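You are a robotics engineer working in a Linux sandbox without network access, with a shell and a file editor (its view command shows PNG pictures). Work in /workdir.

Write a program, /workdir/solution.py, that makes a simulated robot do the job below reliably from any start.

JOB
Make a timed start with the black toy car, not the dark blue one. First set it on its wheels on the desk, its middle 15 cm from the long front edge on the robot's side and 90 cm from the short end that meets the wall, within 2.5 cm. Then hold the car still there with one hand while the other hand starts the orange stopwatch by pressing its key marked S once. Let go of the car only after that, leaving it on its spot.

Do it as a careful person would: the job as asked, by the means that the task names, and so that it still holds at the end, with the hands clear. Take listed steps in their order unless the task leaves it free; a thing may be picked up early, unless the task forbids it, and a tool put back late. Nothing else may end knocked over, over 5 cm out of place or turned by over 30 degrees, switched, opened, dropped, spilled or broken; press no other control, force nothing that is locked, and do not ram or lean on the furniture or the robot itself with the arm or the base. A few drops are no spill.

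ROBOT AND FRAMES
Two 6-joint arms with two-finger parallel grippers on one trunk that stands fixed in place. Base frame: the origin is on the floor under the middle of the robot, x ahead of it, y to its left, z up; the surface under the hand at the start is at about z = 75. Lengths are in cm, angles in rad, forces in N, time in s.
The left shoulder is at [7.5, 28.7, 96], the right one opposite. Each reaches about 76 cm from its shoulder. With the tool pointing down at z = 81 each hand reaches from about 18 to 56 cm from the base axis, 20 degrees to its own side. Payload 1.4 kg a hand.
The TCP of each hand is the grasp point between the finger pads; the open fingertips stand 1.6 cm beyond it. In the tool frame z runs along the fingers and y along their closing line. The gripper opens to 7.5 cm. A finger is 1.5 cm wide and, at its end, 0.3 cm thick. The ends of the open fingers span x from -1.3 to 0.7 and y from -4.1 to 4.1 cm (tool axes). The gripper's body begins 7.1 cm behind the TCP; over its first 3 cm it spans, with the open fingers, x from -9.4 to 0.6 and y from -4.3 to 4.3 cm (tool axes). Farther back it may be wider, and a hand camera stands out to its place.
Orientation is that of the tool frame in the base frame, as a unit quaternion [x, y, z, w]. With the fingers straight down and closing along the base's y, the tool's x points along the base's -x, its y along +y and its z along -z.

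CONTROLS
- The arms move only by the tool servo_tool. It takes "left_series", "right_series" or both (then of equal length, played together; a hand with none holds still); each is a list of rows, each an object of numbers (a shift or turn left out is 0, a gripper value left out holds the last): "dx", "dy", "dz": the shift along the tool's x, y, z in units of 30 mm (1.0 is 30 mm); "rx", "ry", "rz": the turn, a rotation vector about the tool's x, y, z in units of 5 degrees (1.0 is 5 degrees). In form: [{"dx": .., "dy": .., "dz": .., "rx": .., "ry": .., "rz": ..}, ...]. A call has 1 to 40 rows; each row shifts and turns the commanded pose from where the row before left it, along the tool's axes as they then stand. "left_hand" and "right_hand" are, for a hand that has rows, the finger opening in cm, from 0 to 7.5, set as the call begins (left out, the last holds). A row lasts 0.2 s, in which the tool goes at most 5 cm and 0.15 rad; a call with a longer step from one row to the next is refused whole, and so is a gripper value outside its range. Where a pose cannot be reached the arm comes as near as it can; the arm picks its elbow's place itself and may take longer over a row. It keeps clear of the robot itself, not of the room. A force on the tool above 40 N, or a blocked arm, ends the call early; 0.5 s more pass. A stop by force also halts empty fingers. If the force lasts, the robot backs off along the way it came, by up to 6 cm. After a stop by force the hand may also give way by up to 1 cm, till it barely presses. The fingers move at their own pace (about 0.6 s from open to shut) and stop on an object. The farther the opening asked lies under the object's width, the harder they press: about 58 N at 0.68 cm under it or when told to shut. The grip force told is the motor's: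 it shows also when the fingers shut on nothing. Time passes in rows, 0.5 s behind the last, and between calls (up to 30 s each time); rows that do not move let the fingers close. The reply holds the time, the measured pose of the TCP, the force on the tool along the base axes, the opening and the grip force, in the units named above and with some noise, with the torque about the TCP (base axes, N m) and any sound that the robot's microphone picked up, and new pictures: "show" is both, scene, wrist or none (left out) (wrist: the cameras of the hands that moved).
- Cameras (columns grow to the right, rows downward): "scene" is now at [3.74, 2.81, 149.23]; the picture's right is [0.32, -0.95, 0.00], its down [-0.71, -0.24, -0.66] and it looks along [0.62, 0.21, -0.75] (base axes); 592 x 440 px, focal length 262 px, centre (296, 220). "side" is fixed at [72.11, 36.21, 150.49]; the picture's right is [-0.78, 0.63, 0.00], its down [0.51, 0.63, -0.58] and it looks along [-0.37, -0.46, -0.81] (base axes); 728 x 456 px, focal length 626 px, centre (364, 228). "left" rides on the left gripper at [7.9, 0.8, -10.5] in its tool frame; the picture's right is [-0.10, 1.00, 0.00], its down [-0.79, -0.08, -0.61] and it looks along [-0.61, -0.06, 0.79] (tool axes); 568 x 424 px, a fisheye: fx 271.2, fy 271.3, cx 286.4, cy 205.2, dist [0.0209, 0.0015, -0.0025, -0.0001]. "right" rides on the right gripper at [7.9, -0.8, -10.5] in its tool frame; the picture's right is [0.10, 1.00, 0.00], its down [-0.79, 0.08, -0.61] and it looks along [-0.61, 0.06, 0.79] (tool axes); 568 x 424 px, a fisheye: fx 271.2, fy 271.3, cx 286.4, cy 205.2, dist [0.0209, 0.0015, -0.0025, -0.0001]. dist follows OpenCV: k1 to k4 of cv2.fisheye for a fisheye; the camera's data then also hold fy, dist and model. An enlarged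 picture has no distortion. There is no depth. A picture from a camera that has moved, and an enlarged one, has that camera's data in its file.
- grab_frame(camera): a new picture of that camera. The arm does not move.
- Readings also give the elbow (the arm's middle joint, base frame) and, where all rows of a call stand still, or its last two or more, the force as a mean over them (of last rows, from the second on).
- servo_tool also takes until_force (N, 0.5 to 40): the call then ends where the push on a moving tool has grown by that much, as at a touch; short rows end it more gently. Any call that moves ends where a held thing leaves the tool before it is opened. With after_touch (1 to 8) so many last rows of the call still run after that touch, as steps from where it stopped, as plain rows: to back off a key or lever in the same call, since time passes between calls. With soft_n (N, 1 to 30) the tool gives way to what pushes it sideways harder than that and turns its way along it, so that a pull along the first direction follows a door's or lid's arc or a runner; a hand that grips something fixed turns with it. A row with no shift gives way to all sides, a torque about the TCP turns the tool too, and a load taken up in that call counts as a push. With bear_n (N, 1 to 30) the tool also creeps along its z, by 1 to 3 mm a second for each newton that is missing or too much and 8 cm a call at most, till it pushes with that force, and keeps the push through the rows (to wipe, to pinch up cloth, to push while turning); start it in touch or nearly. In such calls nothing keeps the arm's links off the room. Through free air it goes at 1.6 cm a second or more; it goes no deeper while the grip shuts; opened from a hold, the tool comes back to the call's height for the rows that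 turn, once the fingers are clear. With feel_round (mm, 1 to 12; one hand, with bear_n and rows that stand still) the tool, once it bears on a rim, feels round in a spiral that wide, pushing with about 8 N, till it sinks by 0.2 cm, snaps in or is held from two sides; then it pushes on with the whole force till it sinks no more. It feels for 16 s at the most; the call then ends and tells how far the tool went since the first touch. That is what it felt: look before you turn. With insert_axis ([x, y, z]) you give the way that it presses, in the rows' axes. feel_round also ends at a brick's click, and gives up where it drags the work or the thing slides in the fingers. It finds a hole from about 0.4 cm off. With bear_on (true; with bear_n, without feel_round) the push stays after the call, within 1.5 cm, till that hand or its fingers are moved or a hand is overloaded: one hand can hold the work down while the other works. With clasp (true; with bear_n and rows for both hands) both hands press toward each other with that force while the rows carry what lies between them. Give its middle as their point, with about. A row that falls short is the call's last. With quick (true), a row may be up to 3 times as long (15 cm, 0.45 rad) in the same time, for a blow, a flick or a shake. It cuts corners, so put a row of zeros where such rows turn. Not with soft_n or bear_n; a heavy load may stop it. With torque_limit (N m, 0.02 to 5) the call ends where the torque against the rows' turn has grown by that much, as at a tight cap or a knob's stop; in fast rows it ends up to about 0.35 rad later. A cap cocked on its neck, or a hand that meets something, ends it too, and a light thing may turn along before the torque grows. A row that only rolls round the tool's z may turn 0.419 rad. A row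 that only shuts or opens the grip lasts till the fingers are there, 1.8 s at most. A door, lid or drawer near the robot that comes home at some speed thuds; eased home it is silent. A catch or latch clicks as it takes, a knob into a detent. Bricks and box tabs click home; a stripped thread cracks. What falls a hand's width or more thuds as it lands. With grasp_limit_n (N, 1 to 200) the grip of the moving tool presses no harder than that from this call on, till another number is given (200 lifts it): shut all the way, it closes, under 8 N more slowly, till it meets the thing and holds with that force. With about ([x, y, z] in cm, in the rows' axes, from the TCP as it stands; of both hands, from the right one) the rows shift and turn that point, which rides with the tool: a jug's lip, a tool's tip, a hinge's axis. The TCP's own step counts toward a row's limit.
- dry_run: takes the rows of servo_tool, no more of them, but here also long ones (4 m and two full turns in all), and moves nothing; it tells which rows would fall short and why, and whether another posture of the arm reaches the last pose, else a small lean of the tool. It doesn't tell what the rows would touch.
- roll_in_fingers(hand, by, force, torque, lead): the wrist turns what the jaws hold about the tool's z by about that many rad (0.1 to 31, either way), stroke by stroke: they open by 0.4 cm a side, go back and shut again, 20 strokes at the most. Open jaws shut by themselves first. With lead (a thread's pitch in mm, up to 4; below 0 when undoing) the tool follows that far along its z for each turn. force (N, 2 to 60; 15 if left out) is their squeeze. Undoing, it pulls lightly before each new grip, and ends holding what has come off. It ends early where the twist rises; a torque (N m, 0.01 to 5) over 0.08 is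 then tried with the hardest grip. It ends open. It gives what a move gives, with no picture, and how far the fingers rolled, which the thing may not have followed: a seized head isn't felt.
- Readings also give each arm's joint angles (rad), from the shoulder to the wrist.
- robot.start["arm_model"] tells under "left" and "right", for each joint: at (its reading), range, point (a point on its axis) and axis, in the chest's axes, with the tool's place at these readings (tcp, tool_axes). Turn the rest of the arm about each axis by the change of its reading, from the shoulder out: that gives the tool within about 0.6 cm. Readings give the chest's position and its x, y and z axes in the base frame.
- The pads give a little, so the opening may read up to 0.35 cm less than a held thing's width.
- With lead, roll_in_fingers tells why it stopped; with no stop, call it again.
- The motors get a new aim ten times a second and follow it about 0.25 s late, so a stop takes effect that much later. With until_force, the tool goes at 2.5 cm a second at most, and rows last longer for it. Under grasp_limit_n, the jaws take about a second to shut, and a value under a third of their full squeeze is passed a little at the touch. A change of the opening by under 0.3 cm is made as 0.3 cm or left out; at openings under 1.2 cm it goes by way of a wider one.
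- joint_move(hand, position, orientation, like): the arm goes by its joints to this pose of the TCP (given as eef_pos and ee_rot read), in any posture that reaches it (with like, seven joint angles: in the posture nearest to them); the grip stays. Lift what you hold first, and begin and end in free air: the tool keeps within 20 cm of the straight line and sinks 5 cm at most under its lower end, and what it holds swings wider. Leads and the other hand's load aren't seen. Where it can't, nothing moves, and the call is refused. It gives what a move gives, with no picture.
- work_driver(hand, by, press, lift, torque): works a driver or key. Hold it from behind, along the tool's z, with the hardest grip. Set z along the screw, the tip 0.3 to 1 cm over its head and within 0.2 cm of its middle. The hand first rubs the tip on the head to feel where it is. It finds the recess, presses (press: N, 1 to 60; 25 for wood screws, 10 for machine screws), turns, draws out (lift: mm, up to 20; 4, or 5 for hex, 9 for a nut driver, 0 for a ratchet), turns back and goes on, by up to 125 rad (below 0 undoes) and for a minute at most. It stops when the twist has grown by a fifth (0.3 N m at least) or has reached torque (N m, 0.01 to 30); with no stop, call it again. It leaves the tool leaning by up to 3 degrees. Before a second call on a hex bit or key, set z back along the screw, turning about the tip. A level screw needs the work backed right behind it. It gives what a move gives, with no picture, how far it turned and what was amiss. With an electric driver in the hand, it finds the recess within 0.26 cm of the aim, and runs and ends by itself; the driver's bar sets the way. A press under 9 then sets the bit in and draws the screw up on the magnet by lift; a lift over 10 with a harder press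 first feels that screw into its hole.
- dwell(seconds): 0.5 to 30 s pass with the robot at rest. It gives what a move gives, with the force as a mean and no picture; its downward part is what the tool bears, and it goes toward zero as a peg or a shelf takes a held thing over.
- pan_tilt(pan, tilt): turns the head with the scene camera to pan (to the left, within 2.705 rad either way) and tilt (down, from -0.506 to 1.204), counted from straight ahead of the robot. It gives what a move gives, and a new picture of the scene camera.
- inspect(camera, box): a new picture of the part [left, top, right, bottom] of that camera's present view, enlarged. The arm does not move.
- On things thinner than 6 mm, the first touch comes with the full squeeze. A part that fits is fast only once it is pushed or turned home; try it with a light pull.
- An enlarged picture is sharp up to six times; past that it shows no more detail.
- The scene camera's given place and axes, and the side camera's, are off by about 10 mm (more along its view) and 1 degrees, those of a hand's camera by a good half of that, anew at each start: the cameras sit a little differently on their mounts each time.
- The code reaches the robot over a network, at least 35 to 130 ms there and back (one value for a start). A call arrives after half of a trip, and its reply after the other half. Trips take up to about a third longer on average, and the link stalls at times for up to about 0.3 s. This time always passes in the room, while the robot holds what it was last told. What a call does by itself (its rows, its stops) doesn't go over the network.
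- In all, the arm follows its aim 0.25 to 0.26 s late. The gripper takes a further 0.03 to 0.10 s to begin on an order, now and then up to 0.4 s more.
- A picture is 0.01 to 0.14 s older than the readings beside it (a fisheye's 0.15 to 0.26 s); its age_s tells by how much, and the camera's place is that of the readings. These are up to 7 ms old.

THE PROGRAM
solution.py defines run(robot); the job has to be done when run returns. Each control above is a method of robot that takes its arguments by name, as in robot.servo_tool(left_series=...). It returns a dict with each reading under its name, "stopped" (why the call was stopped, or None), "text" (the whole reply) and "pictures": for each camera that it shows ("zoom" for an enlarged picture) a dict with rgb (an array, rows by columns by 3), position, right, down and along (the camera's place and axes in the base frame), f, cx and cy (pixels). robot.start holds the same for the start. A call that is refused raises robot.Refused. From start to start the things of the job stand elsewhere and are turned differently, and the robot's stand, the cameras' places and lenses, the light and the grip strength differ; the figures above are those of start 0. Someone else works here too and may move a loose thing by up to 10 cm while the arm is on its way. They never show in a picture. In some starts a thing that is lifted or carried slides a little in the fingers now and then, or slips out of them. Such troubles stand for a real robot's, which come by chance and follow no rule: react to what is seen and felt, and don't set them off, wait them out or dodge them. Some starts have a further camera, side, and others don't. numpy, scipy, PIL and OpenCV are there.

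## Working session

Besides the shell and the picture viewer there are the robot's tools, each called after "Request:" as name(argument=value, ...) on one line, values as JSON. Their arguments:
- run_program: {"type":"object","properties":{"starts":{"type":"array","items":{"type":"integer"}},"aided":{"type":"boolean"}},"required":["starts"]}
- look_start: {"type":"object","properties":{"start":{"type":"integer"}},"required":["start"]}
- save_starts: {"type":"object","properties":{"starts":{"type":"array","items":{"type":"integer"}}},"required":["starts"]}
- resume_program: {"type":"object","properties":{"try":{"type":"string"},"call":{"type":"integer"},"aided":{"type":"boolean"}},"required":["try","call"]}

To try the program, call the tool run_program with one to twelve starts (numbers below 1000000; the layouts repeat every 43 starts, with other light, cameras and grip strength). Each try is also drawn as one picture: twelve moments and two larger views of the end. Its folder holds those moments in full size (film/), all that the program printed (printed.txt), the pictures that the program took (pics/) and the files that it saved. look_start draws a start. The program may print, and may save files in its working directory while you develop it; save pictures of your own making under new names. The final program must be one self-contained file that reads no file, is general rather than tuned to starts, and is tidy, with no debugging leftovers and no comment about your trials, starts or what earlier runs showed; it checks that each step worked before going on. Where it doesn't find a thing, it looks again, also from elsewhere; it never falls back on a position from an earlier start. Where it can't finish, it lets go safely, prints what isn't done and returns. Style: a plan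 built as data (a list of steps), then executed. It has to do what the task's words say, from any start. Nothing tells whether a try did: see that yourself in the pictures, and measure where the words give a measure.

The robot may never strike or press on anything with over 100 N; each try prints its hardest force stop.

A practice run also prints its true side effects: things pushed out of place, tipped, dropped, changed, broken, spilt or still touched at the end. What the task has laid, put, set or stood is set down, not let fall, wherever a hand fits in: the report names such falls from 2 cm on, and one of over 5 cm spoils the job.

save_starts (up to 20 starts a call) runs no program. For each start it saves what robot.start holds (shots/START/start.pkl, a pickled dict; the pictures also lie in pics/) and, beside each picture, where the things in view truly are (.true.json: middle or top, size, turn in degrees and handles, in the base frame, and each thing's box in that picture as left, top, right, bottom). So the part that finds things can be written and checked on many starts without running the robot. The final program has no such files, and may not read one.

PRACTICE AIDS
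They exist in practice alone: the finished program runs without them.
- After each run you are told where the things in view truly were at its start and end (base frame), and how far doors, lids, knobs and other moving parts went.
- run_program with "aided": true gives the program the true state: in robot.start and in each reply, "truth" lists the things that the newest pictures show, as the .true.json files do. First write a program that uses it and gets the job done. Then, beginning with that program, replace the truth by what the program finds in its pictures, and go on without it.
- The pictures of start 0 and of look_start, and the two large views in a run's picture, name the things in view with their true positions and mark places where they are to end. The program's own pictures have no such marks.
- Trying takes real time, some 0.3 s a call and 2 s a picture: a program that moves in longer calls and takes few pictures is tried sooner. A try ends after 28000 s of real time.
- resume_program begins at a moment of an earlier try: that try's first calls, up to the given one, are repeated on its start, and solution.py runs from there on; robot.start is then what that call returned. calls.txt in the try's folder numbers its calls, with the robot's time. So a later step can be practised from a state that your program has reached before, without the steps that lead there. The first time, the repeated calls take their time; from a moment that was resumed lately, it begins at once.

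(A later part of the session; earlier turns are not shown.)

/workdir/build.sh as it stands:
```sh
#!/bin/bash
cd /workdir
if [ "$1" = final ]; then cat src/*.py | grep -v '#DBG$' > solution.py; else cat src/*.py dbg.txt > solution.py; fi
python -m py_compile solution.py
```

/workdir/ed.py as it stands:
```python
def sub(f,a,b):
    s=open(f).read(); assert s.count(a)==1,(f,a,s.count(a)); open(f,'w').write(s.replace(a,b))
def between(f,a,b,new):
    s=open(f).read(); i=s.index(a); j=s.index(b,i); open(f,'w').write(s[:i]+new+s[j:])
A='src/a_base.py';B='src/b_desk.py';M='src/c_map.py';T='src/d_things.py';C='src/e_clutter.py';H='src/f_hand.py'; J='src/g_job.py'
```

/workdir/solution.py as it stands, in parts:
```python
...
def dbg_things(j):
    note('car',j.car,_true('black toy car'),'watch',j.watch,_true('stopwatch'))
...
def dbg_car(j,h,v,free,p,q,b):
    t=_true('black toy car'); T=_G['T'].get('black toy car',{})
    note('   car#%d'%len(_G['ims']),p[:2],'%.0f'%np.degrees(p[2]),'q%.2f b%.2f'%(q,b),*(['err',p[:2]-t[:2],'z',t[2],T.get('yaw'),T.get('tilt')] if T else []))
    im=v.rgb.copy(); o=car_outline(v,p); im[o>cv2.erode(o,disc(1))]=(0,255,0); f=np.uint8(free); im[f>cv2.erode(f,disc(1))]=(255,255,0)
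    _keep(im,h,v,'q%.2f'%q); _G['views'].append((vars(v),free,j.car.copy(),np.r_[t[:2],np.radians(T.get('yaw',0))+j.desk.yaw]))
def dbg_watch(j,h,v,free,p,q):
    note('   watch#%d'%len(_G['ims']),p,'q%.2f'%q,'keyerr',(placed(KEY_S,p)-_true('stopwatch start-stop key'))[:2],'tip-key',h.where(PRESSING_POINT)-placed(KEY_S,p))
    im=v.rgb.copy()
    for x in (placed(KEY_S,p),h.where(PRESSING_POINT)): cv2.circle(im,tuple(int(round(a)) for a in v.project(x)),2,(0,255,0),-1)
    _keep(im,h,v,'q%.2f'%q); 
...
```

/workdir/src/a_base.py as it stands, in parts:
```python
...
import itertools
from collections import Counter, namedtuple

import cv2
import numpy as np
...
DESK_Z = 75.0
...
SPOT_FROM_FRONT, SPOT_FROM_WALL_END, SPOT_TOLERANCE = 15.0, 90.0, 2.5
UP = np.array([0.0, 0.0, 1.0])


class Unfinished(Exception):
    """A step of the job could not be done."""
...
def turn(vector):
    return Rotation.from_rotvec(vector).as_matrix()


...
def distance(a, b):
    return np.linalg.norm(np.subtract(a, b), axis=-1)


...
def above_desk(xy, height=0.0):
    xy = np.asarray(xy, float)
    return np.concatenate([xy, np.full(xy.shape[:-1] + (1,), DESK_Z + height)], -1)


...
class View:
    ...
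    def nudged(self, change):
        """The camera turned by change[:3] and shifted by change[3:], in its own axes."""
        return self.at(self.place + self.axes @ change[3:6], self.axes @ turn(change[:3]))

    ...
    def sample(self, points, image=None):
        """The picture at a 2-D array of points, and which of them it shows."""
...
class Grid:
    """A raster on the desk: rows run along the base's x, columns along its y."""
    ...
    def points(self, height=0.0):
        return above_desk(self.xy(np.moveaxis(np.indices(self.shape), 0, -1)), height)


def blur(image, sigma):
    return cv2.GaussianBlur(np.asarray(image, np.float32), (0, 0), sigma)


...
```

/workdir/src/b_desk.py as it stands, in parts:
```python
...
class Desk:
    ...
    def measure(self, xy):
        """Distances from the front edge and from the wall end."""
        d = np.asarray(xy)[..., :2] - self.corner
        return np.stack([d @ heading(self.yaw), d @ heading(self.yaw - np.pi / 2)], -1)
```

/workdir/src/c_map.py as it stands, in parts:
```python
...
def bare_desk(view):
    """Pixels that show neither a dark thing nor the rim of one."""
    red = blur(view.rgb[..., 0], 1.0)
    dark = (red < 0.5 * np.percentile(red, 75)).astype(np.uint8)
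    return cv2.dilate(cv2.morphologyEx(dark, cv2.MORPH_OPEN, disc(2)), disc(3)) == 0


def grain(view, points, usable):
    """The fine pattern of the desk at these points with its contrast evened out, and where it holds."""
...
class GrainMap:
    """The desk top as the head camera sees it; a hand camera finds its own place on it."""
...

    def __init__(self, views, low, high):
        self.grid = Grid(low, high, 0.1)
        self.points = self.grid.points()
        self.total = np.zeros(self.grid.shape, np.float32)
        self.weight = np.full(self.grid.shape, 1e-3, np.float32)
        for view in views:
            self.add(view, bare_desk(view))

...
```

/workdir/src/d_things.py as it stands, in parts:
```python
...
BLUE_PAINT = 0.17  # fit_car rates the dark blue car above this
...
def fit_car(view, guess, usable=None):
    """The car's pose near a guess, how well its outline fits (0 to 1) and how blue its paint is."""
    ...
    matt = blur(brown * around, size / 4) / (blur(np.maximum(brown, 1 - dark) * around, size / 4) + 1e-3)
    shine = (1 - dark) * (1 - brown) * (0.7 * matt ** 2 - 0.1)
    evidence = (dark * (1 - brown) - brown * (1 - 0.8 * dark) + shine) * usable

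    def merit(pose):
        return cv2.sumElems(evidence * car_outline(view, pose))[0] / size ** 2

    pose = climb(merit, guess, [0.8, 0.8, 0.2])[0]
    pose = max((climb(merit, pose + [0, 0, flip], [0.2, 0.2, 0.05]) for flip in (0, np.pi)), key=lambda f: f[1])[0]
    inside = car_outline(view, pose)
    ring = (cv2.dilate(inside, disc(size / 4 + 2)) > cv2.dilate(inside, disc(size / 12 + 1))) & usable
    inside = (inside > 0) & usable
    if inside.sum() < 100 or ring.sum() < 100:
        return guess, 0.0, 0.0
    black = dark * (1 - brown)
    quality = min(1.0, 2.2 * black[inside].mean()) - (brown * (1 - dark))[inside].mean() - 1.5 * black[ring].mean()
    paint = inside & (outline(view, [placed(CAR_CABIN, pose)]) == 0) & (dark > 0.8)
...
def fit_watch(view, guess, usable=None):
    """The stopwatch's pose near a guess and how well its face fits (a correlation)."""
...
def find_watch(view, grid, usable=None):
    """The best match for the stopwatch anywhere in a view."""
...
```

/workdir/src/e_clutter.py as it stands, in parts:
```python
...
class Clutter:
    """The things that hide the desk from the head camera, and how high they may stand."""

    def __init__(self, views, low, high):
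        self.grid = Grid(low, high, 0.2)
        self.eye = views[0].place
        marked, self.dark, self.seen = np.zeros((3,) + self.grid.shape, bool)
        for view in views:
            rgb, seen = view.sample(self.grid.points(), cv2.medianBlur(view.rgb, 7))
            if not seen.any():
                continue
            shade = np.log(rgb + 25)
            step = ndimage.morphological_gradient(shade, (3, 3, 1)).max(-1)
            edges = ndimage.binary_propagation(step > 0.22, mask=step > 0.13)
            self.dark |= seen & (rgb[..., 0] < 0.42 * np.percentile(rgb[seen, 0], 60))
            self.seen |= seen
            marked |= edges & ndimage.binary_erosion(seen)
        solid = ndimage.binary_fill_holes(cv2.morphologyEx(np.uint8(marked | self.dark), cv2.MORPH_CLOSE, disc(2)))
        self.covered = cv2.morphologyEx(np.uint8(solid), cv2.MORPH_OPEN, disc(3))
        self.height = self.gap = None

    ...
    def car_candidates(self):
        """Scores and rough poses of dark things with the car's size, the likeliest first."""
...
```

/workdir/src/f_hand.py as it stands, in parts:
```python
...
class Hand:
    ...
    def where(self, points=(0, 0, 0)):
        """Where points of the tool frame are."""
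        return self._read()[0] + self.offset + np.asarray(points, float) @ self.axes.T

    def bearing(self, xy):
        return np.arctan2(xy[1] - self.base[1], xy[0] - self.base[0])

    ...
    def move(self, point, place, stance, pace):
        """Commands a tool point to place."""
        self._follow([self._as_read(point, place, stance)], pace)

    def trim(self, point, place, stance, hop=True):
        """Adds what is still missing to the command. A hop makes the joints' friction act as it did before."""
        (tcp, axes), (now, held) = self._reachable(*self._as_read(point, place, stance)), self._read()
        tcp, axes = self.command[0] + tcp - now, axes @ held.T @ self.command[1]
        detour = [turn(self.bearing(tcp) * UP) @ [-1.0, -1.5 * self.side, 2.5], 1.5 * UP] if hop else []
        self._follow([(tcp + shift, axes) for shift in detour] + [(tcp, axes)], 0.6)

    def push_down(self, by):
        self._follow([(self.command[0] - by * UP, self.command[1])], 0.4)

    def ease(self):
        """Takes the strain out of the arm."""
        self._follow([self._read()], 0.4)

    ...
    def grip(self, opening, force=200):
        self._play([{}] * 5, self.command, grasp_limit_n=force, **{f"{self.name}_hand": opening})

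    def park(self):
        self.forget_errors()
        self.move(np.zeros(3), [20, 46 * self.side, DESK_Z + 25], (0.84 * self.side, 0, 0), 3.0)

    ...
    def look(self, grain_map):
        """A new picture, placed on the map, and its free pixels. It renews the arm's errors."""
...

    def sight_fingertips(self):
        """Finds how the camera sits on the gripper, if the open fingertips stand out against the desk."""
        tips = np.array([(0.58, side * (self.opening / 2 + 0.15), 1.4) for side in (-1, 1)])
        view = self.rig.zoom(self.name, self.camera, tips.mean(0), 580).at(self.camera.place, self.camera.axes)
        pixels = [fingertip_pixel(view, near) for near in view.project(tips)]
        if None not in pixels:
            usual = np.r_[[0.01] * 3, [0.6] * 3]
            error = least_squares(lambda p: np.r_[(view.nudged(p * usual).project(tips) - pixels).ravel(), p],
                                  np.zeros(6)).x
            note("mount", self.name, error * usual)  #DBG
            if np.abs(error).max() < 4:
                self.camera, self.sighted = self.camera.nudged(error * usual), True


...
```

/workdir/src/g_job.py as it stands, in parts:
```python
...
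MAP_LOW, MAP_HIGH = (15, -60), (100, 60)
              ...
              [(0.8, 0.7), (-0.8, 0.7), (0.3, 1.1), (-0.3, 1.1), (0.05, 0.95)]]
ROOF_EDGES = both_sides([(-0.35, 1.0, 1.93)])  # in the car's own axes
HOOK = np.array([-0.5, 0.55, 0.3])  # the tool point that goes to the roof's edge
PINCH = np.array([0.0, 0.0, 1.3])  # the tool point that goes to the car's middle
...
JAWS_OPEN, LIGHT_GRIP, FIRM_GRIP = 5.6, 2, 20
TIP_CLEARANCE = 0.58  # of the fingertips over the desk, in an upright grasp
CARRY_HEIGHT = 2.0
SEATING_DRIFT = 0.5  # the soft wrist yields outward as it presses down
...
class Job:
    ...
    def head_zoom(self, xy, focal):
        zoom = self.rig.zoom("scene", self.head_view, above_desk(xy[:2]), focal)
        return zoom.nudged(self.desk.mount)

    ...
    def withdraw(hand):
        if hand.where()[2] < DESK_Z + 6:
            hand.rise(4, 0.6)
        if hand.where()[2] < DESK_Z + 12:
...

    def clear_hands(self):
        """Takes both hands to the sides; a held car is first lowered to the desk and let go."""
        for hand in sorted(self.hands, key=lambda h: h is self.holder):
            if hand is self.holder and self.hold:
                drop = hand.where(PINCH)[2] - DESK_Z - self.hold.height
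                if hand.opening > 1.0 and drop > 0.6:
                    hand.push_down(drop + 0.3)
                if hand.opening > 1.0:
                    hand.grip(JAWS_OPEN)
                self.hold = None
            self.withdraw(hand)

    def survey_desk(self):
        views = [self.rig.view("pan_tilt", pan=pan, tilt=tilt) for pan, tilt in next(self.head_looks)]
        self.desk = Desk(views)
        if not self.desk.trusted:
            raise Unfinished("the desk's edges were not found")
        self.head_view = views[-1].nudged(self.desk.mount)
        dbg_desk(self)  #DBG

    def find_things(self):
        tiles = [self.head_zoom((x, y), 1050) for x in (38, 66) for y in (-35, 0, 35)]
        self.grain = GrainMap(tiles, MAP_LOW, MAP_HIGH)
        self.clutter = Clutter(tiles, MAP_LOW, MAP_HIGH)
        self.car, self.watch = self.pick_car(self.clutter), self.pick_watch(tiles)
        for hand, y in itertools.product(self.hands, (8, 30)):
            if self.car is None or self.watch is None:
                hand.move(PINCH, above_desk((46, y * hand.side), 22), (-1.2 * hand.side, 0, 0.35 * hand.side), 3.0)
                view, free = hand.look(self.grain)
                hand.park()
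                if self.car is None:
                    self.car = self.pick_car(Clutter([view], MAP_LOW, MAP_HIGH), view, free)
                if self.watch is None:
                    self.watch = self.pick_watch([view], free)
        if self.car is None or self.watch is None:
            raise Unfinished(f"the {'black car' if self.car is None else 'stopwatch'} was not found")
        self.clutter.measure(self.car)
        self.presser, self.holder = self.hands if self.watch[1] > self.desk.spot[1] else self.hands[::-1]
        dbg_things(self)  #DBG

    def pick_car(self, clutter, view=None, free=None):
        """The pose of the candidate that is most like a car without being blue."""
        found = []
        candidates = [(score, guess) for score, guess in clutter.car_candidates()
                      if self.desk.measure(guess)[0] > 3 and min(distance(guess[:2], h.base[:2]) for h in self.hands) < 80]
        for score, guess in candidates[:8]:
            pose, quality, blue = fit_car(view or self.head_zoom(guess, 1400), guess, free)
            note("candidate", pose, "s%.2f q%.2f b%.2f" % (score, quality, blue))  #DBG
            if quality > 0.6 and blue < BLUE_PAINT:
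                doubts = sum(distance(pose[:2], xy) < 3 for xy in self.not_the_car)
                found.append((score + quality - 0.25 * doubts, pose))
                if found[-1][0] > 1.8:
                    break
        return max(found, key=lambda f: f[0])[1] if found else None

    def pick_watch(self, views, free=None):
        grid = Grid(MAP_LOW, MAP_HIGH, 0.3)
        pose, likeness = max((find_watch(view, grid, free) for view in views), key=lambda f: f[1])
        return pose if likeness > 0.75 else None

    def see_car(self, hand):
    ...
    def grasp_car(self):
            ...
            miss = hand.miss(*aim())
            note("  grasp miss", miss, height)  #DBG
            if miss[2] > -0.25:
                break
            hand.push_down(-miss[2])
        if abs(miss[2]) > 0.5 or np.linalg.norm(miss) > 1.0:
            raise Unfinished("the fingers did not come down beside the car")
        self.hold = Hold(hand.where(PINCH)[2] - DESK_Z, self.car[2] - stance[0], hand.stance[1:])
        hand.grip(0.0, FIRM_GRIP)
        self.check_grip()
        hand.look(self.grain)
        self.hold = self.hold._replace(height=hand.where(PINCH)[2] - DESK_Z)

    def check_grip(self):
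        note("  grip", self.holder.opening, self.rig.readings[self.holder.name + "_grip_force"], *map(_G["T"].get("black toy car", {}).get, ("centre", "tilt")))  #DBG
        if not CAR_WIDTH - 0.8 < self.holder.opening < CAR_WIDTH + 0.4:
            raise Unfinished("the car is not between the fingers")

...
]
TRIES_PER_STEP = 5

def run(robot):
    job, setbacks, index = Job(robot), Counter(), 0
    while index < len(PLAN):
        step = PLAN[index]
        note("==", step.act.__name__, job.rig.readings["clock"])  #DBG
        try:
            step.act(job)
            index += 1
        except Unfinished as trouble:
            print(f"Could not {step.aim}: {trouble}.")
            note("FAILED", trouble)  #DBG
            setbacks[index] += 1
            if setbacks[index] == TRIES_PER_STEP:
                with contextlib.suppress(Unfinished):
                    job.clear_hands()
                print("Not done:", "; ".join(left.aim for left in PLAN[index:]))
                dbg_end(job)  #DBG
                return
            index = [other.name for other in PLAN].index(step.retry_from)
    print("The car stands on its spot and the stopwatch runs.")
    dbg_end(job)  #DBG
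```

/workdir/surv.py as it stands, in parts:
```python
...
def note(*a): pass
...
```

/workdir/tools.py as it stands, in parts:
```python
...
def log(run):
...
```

```bash
cd /workdir && python - <<'E'
from ed import *
sub(C,"def __init__(self, views, low, high):","def __init__(self, views, low, high, usable=None):")
sub(C,"""            if not seen.any():
""","""            if usable is not None:
                seen &= view.sample(self.grid.points(), usable)[0] > 0.5
            if not seen.any():
""")
sub(C,"hide the desk from the head camera","hide the desk from a camera")
between(J,"    def find_things","    def sight_fingertips",'''    def find_things(self):
        """Maps the desk with the head camera. Where that leaves a doubt, the hands look from other places."""
        tiles = [self.head_zoom((x, y), 1050) for x in (38, 66) for y in (-35, 0, 35)]
        self.grain = GrainMap(tiles, MAP_LOW, MAP_HIGH)
        self.clutter = Clutter(tiles, MAP_LOW, MAP_HIGH)
        (self.car, rating), self.watch = self.pick_car(self.clutter), self.pick_watch(tiles)
        for hand, y in itertools.product(self.hands, (8, 30)):
            if rating > SURELY_THE_CAR and self.watch is not None:
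                break
            hand.move(PINCH, above_desk((46, y * hand.side), 22), (-1.2 * hand.side, 0, 0.35 * hand.side), 3.0)
            view, free = hand.look(self.grain)
            hand.park()
            self.car, rating = max((self.car, rating),
                                   self.pick_car(Clutter([view], MAP_LOW, MAP_HIGH, free), view, free), key=MERIT)
            if self.watch is None:
                self.watch = self.pick_watch([view], free)
        if self.car is None or self.watch is None:
            raise Unfinished(f"the {'black car' if self.car is None else 'stopwatch'} was not found")
        self.clutter.measure(self.car)
        self.presser, self.holder = self.hands if self.watch[1] > self.desk.spot[1] else self.hands[::-1]
        dbg_things(self)  #DBG

    def pick_car(self, clutter, view=None, free=None):
        """The pose of the candidate that is most like a car without being blue (or None), and its rating."""
        best = (None, PERHAPS_THE_CAR)
        candidates = [(score, guess) for score, guess in clutter.car_candidates()
                      if self.desk.measure(guess)[0] > 3
                      and min(distance(guess[:2], hand.base[:2]) for hand in self.hands) < 80]
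        for score, guess in candidates[:8]:
            pose, quality, blue = fit_car(view or self.head_zoom(guess, 1400), guess, free)
            note("candidate", pose, "s%.2f q%.2f b%.2f" % (score, quality, blue))  #DBG
            if quality > CAR_LIKENESS and blue < BLUE_PAINT:
                doubts = sum(distance(pose[:2], xy) < 3 for xy in self.not_the_car)
                best = max(best, (pose, score + quality - 0.15 * doubts), key=MERIT)
                if best[1] > SURELY_THE_CAR + 0.3:
                    break
        return best

    @staticmethod
    def pick_watch(views, free=None):
        grid = Grid(MAP_LOW, MAP_HIGH, 0.3)
        pose, likeness = max((find_watch(view, grid, free) for view in views), key=MERIT)
        return pose if likeness > WATCH_LIKENESS else None

    def see_car(self, hand):
        """Renews the car's pose with a hand's camera."""
        view, free = hand.look(self.grain)
        pose, quality, _ = fit_car(view, self.car, free)
        dbg_car(self, hand, view, free, pose, quality, _)  #DBG
        if quality < CAR_LIKENESS:
            pose = self.pick_car(Clutter([view], self.car[:2] - 18, self.car[:2] + 18, free), view, free)[0]
        if pose is None or distance(pose[:2], self.car[:2]) > 3.5:
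            self.not_the_car.append(self.car[:2])
            raise Unfinished("the black car is not where it was")
        self.car = pose

    def see_watch(self, hand):
        """Renews the stopwatch's pose with a hand's camera."""
        view, free = hand.look(self.grain)
        pose, likeness = fit_watch(view, self.watch, free)
        dbg_watch(self, hand, view, free, pose, likeness)  #DBG
        if likeness < WATCH_LIKENESS:
            pose = self.pick_watch([view], free)
        if pose is None or distance(pose[:2], self.watch[:2]) > 3.5:
            self.watch = self.watch if pose is None else pose
            raise Unfinished("the stopwatch is not where it was")
        self.watch = pose

''')
sub(J,"ROOF_EDGES = both","CAR_LIKENESS, WATCH_LIKENESS = 0.6, 0.75  # the least that a fit has to reach\nPERHAPS_THE_CAR, SURELY_THE_CAR = 1.2, 1.5  # ratings of a candidate\nMERIT = itemgetter(1)\nROOF_EDGES = both")
sub(A,"from collections import Counter, namedtuple\n","from collections import Counter, namedtuple\nfrom operator import itemgetter\n")
E
./build.sh; cat src/c_map.py
```

```text
# ---------------------------------------------------------------- a map of the wood grain

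def bare_desk(view):
    """Pixels that show neither a dark thing nor the rim of one."""
    red = blur(view.rgb[..., 0], 1.0)
    dark = (red < 0.5 * np.percentile(red, 75)).astype(np.uint8)
    return cv2.dilate(cv2.morphologyEx(dark, cv2.MORPH_OPEN, disc(2)), disc(3)) == 0


def grain(view, points, usable):
    """The fine pattern of the desk at these points with its contrast evened out, and where it holds."""
    shade = np.log(view.rgb.astype(np.float32) @ np.float32([0.5, 1.0, 0.5]) + 20)
    washed_out = blur(view.rgb[..., 1] > 251, 2.0) > 0.5
    values, seen = view.sample(points, np.dstack([shade, usable & ~washed_out]))
    valid = (seen & (values[..., 1] > 0.99)).astype(np.float32)

    def mean(image, sigma):
        return blur(image * valid, sigma) / (blur(valid, sigma) + 1e-6)

    band = mean(values[..., 0], 0.8) - mean(values[..., 0], 5.0)
    return band / np.sqrt(mean(band ** 2, 5.0) + 0.008 ** 2) * valid, valid


class GrainMap:
    """The desk top as the head camera sees it; a hand camera finds its own place on it."""

    PATCH = 18  # half a patch, in cells

    def __init__(self, views, low, high):
        self.grid = Grid(low, high, 0.1)
        self.points = self.grid.points()
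        self.total = np.zeros(self.grid.shape, np.float32)
        self.weight = np.full(self.grid.shape, 1e-3, np.float32)
        for view in views:
            self.add(view, bare_desk(view))

    def add(self, view, usable):
        pattern, valid = grain(view, self.points, usable)
        if view.dist is not None:
            valid *= self._sharp(view, self.points)
        weight = valid * blur(valid, 6.0) ** 4
        self.total += pattern * weight
        self.weight += weight
        self.pattern = self.total / self.weight

    @staticmethod
    def _sharp(view, points):
        """Where a pixel of a hand camera is still fine enough to show the grain."""
        return ((points - view.place) ** 2).sum(-1) / (view.place[2] - DESK_Z) < 0.22 * view.focal[0]

    def _correlate(self, view, usable, search):
        """Desk points in a view and, for each, how well it fits the map at each shift."""
        half, span = self.PATCH, int(round(search / self.grid.cell))
        foot = self.grid.index(view.place).astype(int)
        low = np.clip(foot - 300, span, np.array(self.grid.shape) - span - 4 * half)
        high = np.clip(foot + 300, low + 4 * half, np.array(self.grid.shape) - span)
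        pattern, valid = grain(view, self.points[low[0]:high[0], low[1]:high[1]], usable)
        cover = cv2.blur(valid * (self.weight[low[0]:high[0], low[1]:high[1]] > 0.01), (2 * half + 1,) * 2)
        spots, scores = [], []
        for i in range(half, len(valid) - half, 20):
            for j in range(half, valid.shape[1] - half, 20):
                if cover[i, j] > 0.7:
                    a, b = low + [i, j]
                    area = self.pattern[a - half - span:a + half + span + 1, b - half - span:b + half + span + 1]
                    patch = pattern[i - half:i + half + 1, j - half:j + half + 1]
                    scores.append(cv2.matchTemplate(area, patch, cv2.TM_CCORR) / patch.size)
                    spots.append(self.points[a, b])
        return np.array(spots), np.array(scores)

    @staticmethod
    def _motion(view, spots, spread):
        """How the desk points of a view shift with each column of spread."""
        pixels = view.project(spots)
        return np.stack([(view.nudged(1e-2 * c).hit(pixels) - spots)[:, :2] / 1e-2 for c in spread.T], -1)

    def _vote(self, view, usable, spread, search, rng):
        """The change of the camera's pose that most patches agree on."""
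        spots, scores = self._correlate(view, usable, search)
        if len(spots) < 8:
            return np.zeros(6)
        count, span = len(spots), scores.shape[1] // 2
        motion = self._motion(view, spots, spread) / self.grid.cell
        flat = scores.reshape(count, -1)
        shifts = np.column_stack(np.unravel_index(flat.argmax(1), scores.shape[1:])) - span
        votes = ndimage.maximum_filter(np.maximum(scores, 0), (1, 3, 5)) / (flat.std(1)[:, None, None] + 0.02)
        votes = votes ** 2
        chance = votes.max((1, 2)).astype(float) ** 2 + 1e-9
        picks = rng.choice(count, (2500, 3), p=chance / chance.sum())
        a, b = motion[picks].reshape(-1, 6, 6), shifts[picks].reshape(-1, 6, 1)
        trials = np.linalg.solve(a.transpose(0, 2, 1) @ a + 2 * np.eye(6), a.transpose(0, 2, 1) @ b)[..., 0]
        for scatter in (1.0, 0.6, 0.4, 0.0):
            at = np.rint(trials @ motion.reshape(-1, 6).T).astype(int).reshape(-1, count, 2) + span
            inside = np.all((at >= 0) & (at <= 2 * span), -1)
            at = np.clip(at, 0, 2 * span)
            merit = (votes[np.arange(count), at[..., 0], at[..., 1]] * inside).sum(1) - (trials ** 2).sum(1)
            best = trials[np.argsort(-merit)[:10]]
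            rows = motion.reshape(-1, 6)
            jitter = np.linalg.cholesky(np.linalg.inv(rows.T @ rows / count + np.eye(6)))
            trials = np.vstack([best, np.repeat(best, 80, 0) + scatter * rng.normal(size=(800, 6)) @ jitter.T])
        return best[0]

    def _polish(self, view, usable, spread, so_far):
        """A least-squares step from the nearest peaks; also how well the view fits and is pinned down."""
        spots, scores = self._correlate(view, usable, 0.5)
        if len(spots) < 8:
            return np.zeros(6), 0.0, np.eye(6)
        motion = self._motion(view, spots, spread) / self.grid.cell
        index = np.arange(len(spots))
        steps = np.arange(-4, 5)
        near = scores[:, 1:-1, 1:-1] - 0.004 * (steps[:, None] ** 2 + steps ** 2)
        i, j = np.array(np.unravel_index(near.reshape(len(spots), -1).argmax(1), (9, 9))) + 1

        def s(di, dj):
            return scores[index, i + di, j + dj].astype(float)

        slope = np.column_stack([s(1, 0) - s(-1, 0), s(0, 1) - s(0, -1)]) / 2
        cross = (s(1, -1) + s(-1, 1) - s(1, 1) - s(-1, -1)) / 4
        curve = np.stack([2 * s(0, 0) - s(1, 0) - s(-1, 0), cross, cross, 2 * s(0, 0) - s(0, 1) - s(0, -1)], -1)
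        sharpness, axes = np.linalg.eigh(curve.reshape(-1, 2, 2))
        sharpness, axes = np.maximum(sharpness, 1e-4), axes.transpose(0, 2, 1)
        shift = np.einsum("nij,nj->ni", axes, np.column_stack([i, j]) - 5.0)
        shift += np.clip(np.einsum("nij,nj->ni", axes, slope) / sharpness, -2, 2)
        trust = 6 * np.sqrt(sharpness * np.clip((s(0, 0)[:, None] - 0.12) / 0.3, 0, 1))
        a, b = (axes @ motion * trust[..., None]).reshape(-1, 6), (shift * trust).ravel()
        step = np.zeros(6)
        for _ in range(6):
            w = np.repeat(1 / (1 + ((a @ step - b) ** 2).reshape(-1, 2).sum(1)), 2)
            normal = a.T @ (a * w[:, None]) + np.eye(6)
            step = np.linalg.solve(normal, a.T @ (w * b) - so_far)
        return step, float(scores[:, 5, 5].sum() / np.sqrt(len(spots))), normal

    def locate(self, view, usable, spread):
        """The view with its camera where it truly is, or None. spread's columns are its likely errors."""
        rng = np.random.default_rng(0)
        below = view.hit(view.centre[None] - [0, 60])
        search = float(np.clip(3 * np.linalg.norm(self._motion(view, below, spread)[0], axis=1).max(), 1.5, 7))
        best = (0.0, None, None)
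        for attempt in range(10):
            x = rng.normal(size=6) * (0.0 if attempt == 0 else 0.8)
            for reach, share in ((search, 1.0), (1.2, 0.5)):
                x += share * self._vote(view.nudged(spread @ x), usable, spread * share, reach, rng)
            for _ in range(5):
                step, fit, normal = self._polish(view.nudged(spread @ x), usable, spread, x)
                x += step
                if fit < 0.8 or np.abs(spread @ step)[3:].max() < 0.02:
                    break
            best = max(best, (fit, x, normal), key=lambda b: b[0])
            if fit > 2.6:
                break
        fit, x, normal = best
        self.dbg = fit, attempt, search, x, None if x is None else np.sqrt(np.diag(spread @ np.linalg.inv(normal) @ spread.T))  #DBG
        return view.nudged(spread @ x) if fit > 1.8 else None
```

```bash
cd /workdir && python - <<'E'
from ed import *
between(M,"        self.total = np.zeros","    def _correlate",'''        total, self.weight = np.zeros((2,) + self.grid.shape, np.float32)
        for view in views:
            pattern, valid = grain(view, self.points, bare_desk(view))
            weight = valid * blur(valid, 6.0) ** 4
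            total += pattern * weight
            self.weight += weight
        self.pattern = total / (self.weight + 1e-3)

''')
sub(M,"also how well the view fits and is pinned down.","also how well the view fits.")
sub(M,"return np.zeros(6), 0.0, np.eye(6)","return np.zeros(6), 0.0")
sub(M,"np.sqrt(len(spots))), normal","np.sqrt(len(spots)))")
sub(M,"best = (0.0, None, None)","best = (None, 0.0)")
sub(M,"step, fit, normal = self._polish","step, fit = self._polish")
sub(M,"max(best, (fit, x, normal), key=lambda b: b[0])","max(best, (x, fit), key=MERIT)")
between(M,"        fit, x, normal = best","        return view.nudged(spread @ x) if","        x, fit = best\n        self.dbg = fit, attempt  #DBG\n")
sub(J,"MERIT = itemgetter(1)\n","")
sub(A,"UP = np.array([0.0, 0.0, 1.0])\n","UP = np.array([0.0, 0.0, 1.0])\nMERIT = itemgetter(1)  # of a (result, merit) pair\n")
sub(T,"key=lambda f: f[1])[0]","key=MERIT)[0]")
from tools import *
for run in ('013_start6','014_start12','014_start48'):
    L=log(run); k=[i for i,(c,r) in enumerate(L) if r.get('stopped')][0]
    prev=None
    for i in range(k-3,k+14):
        for t in L[i][1].get('truth') or []:
            if t['name']=='black toy car':
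                cur=(t['centre'],t['yaw'],t.get('tilt'))
                if cur!=prev: print(run,i-k,cur)
                prev=cur
    print('  at stop',L[k][1]['right_eef_pos'],L[k][1]['right_gripper_width'],L[k][1].get('heard'),[ (L[j][1]['right_eef_pos'][2],L[j][1]['right_gripper_width']) for j in range(k+1,k+5) if 'right_eef_pos' in L[j][1]])
E
./build.sh
```

```text
013_start6 -3 ([62.0, -30.0, 76.2], -65.0, 0)
013_start6 -2 ([61.3, -30.0, 77.0], -65.0, 1)
013_start6 0 ([56.8, -29.7, 76.2], -40.0, 0)
  at stop [54.41, -29.13, 78.66] 0.72 None [(78.65, 0.0), (81.7, 0.0), (88.74, 0.0), (99.72, 0.0)]
014_start12 -3 ([60.1, -28.6, 76.2], -50.0, 0)
014_start12 -2 ([59.6, -28.6, 76.8], -50.0, 1)
014_start12 0 ([54.9, -28.6, 76.2], -49.0, 0)
  at stop [53.4, -29.01, 79.18] 1.03 None [(79.14, 0.0), (82.21, 0.0), (89.92, 0.0), (99.94, 0.0)]
014_start48 -3 ([61.1, -26.5, 76.2], -62.0, 0)
014_start48 -2 ([60.4, -26.6, 76.9], -63.0, 1)
014_start48 0 ([56.4, -27.2, 76.2], -62.0, 0)
  at stop [55.17, -27.83, 78.37] 0.0 None [(78.35, 0.0), (81.32, 0.0), (88.77, 0.0), (99.84, 0.0)]
```

```bash
cd /workdir && python - <<'E'
from ed import *
sub(H,"""        detour = [turn(self.bearing(tcp) * UP) @ [-1.0, -1.5 * self.side, 2.5], 1.5 * UP] if hop else []
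""","""        lift = 0.042 * distance(tcp[:2], self.base[:2])
        detour = [turn(self.bearing(tcp) * UP) @ [-1.0, -1.5 * self.side, lift], 0.6 * lift * UP] if hop else []
""")
sub(J,"""            hand.grip(0.0, FIRM_GRIP)
            self.check_grip()
            self.car =""","""            hand.grip(0.0, FIRM_GRIP)
            hand.push_down(0.5)
            self.check_grip()
            self.car =""")
between(J,"    def clear_hands","    def survey_desk",'''    def let_go(self):
        """Opens the hand that holds the car, after lowering it to the desk if need be."""
        hand = self.holder
        if hand.opening > 1.0:
            drop = hand.where(PINCH)[2] - DESK_Z - self.hold.height
            if drop > 0.4:
                hand.push_down(drop + 0.8)
            hand.ease()
            hand.grip(JAWS_OPEN)
        self.hold = None

    def clear_hands(self):
        """Takes both hands to the sides, the one at the car last."""
        for hand in sorted(self.hands, key=lambda h: h is self.holder):
            if hand is self.holder and self.hold:
                self.let_go()
            self.withdraw(hand)

''')
sub(J,"CARRY_HEIGHT = 2.0","CARRY_HEIGHT = 1.9")
sub(J,"TRIES_PER_STEP = 5","TRIES_PER_STEP = 7")
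sub(J,"except Unfinished as trouble:","except (Unfinished, ValueError, cv2.error) as trouble:")
E
./build.sh
```

```text
(no output)
```

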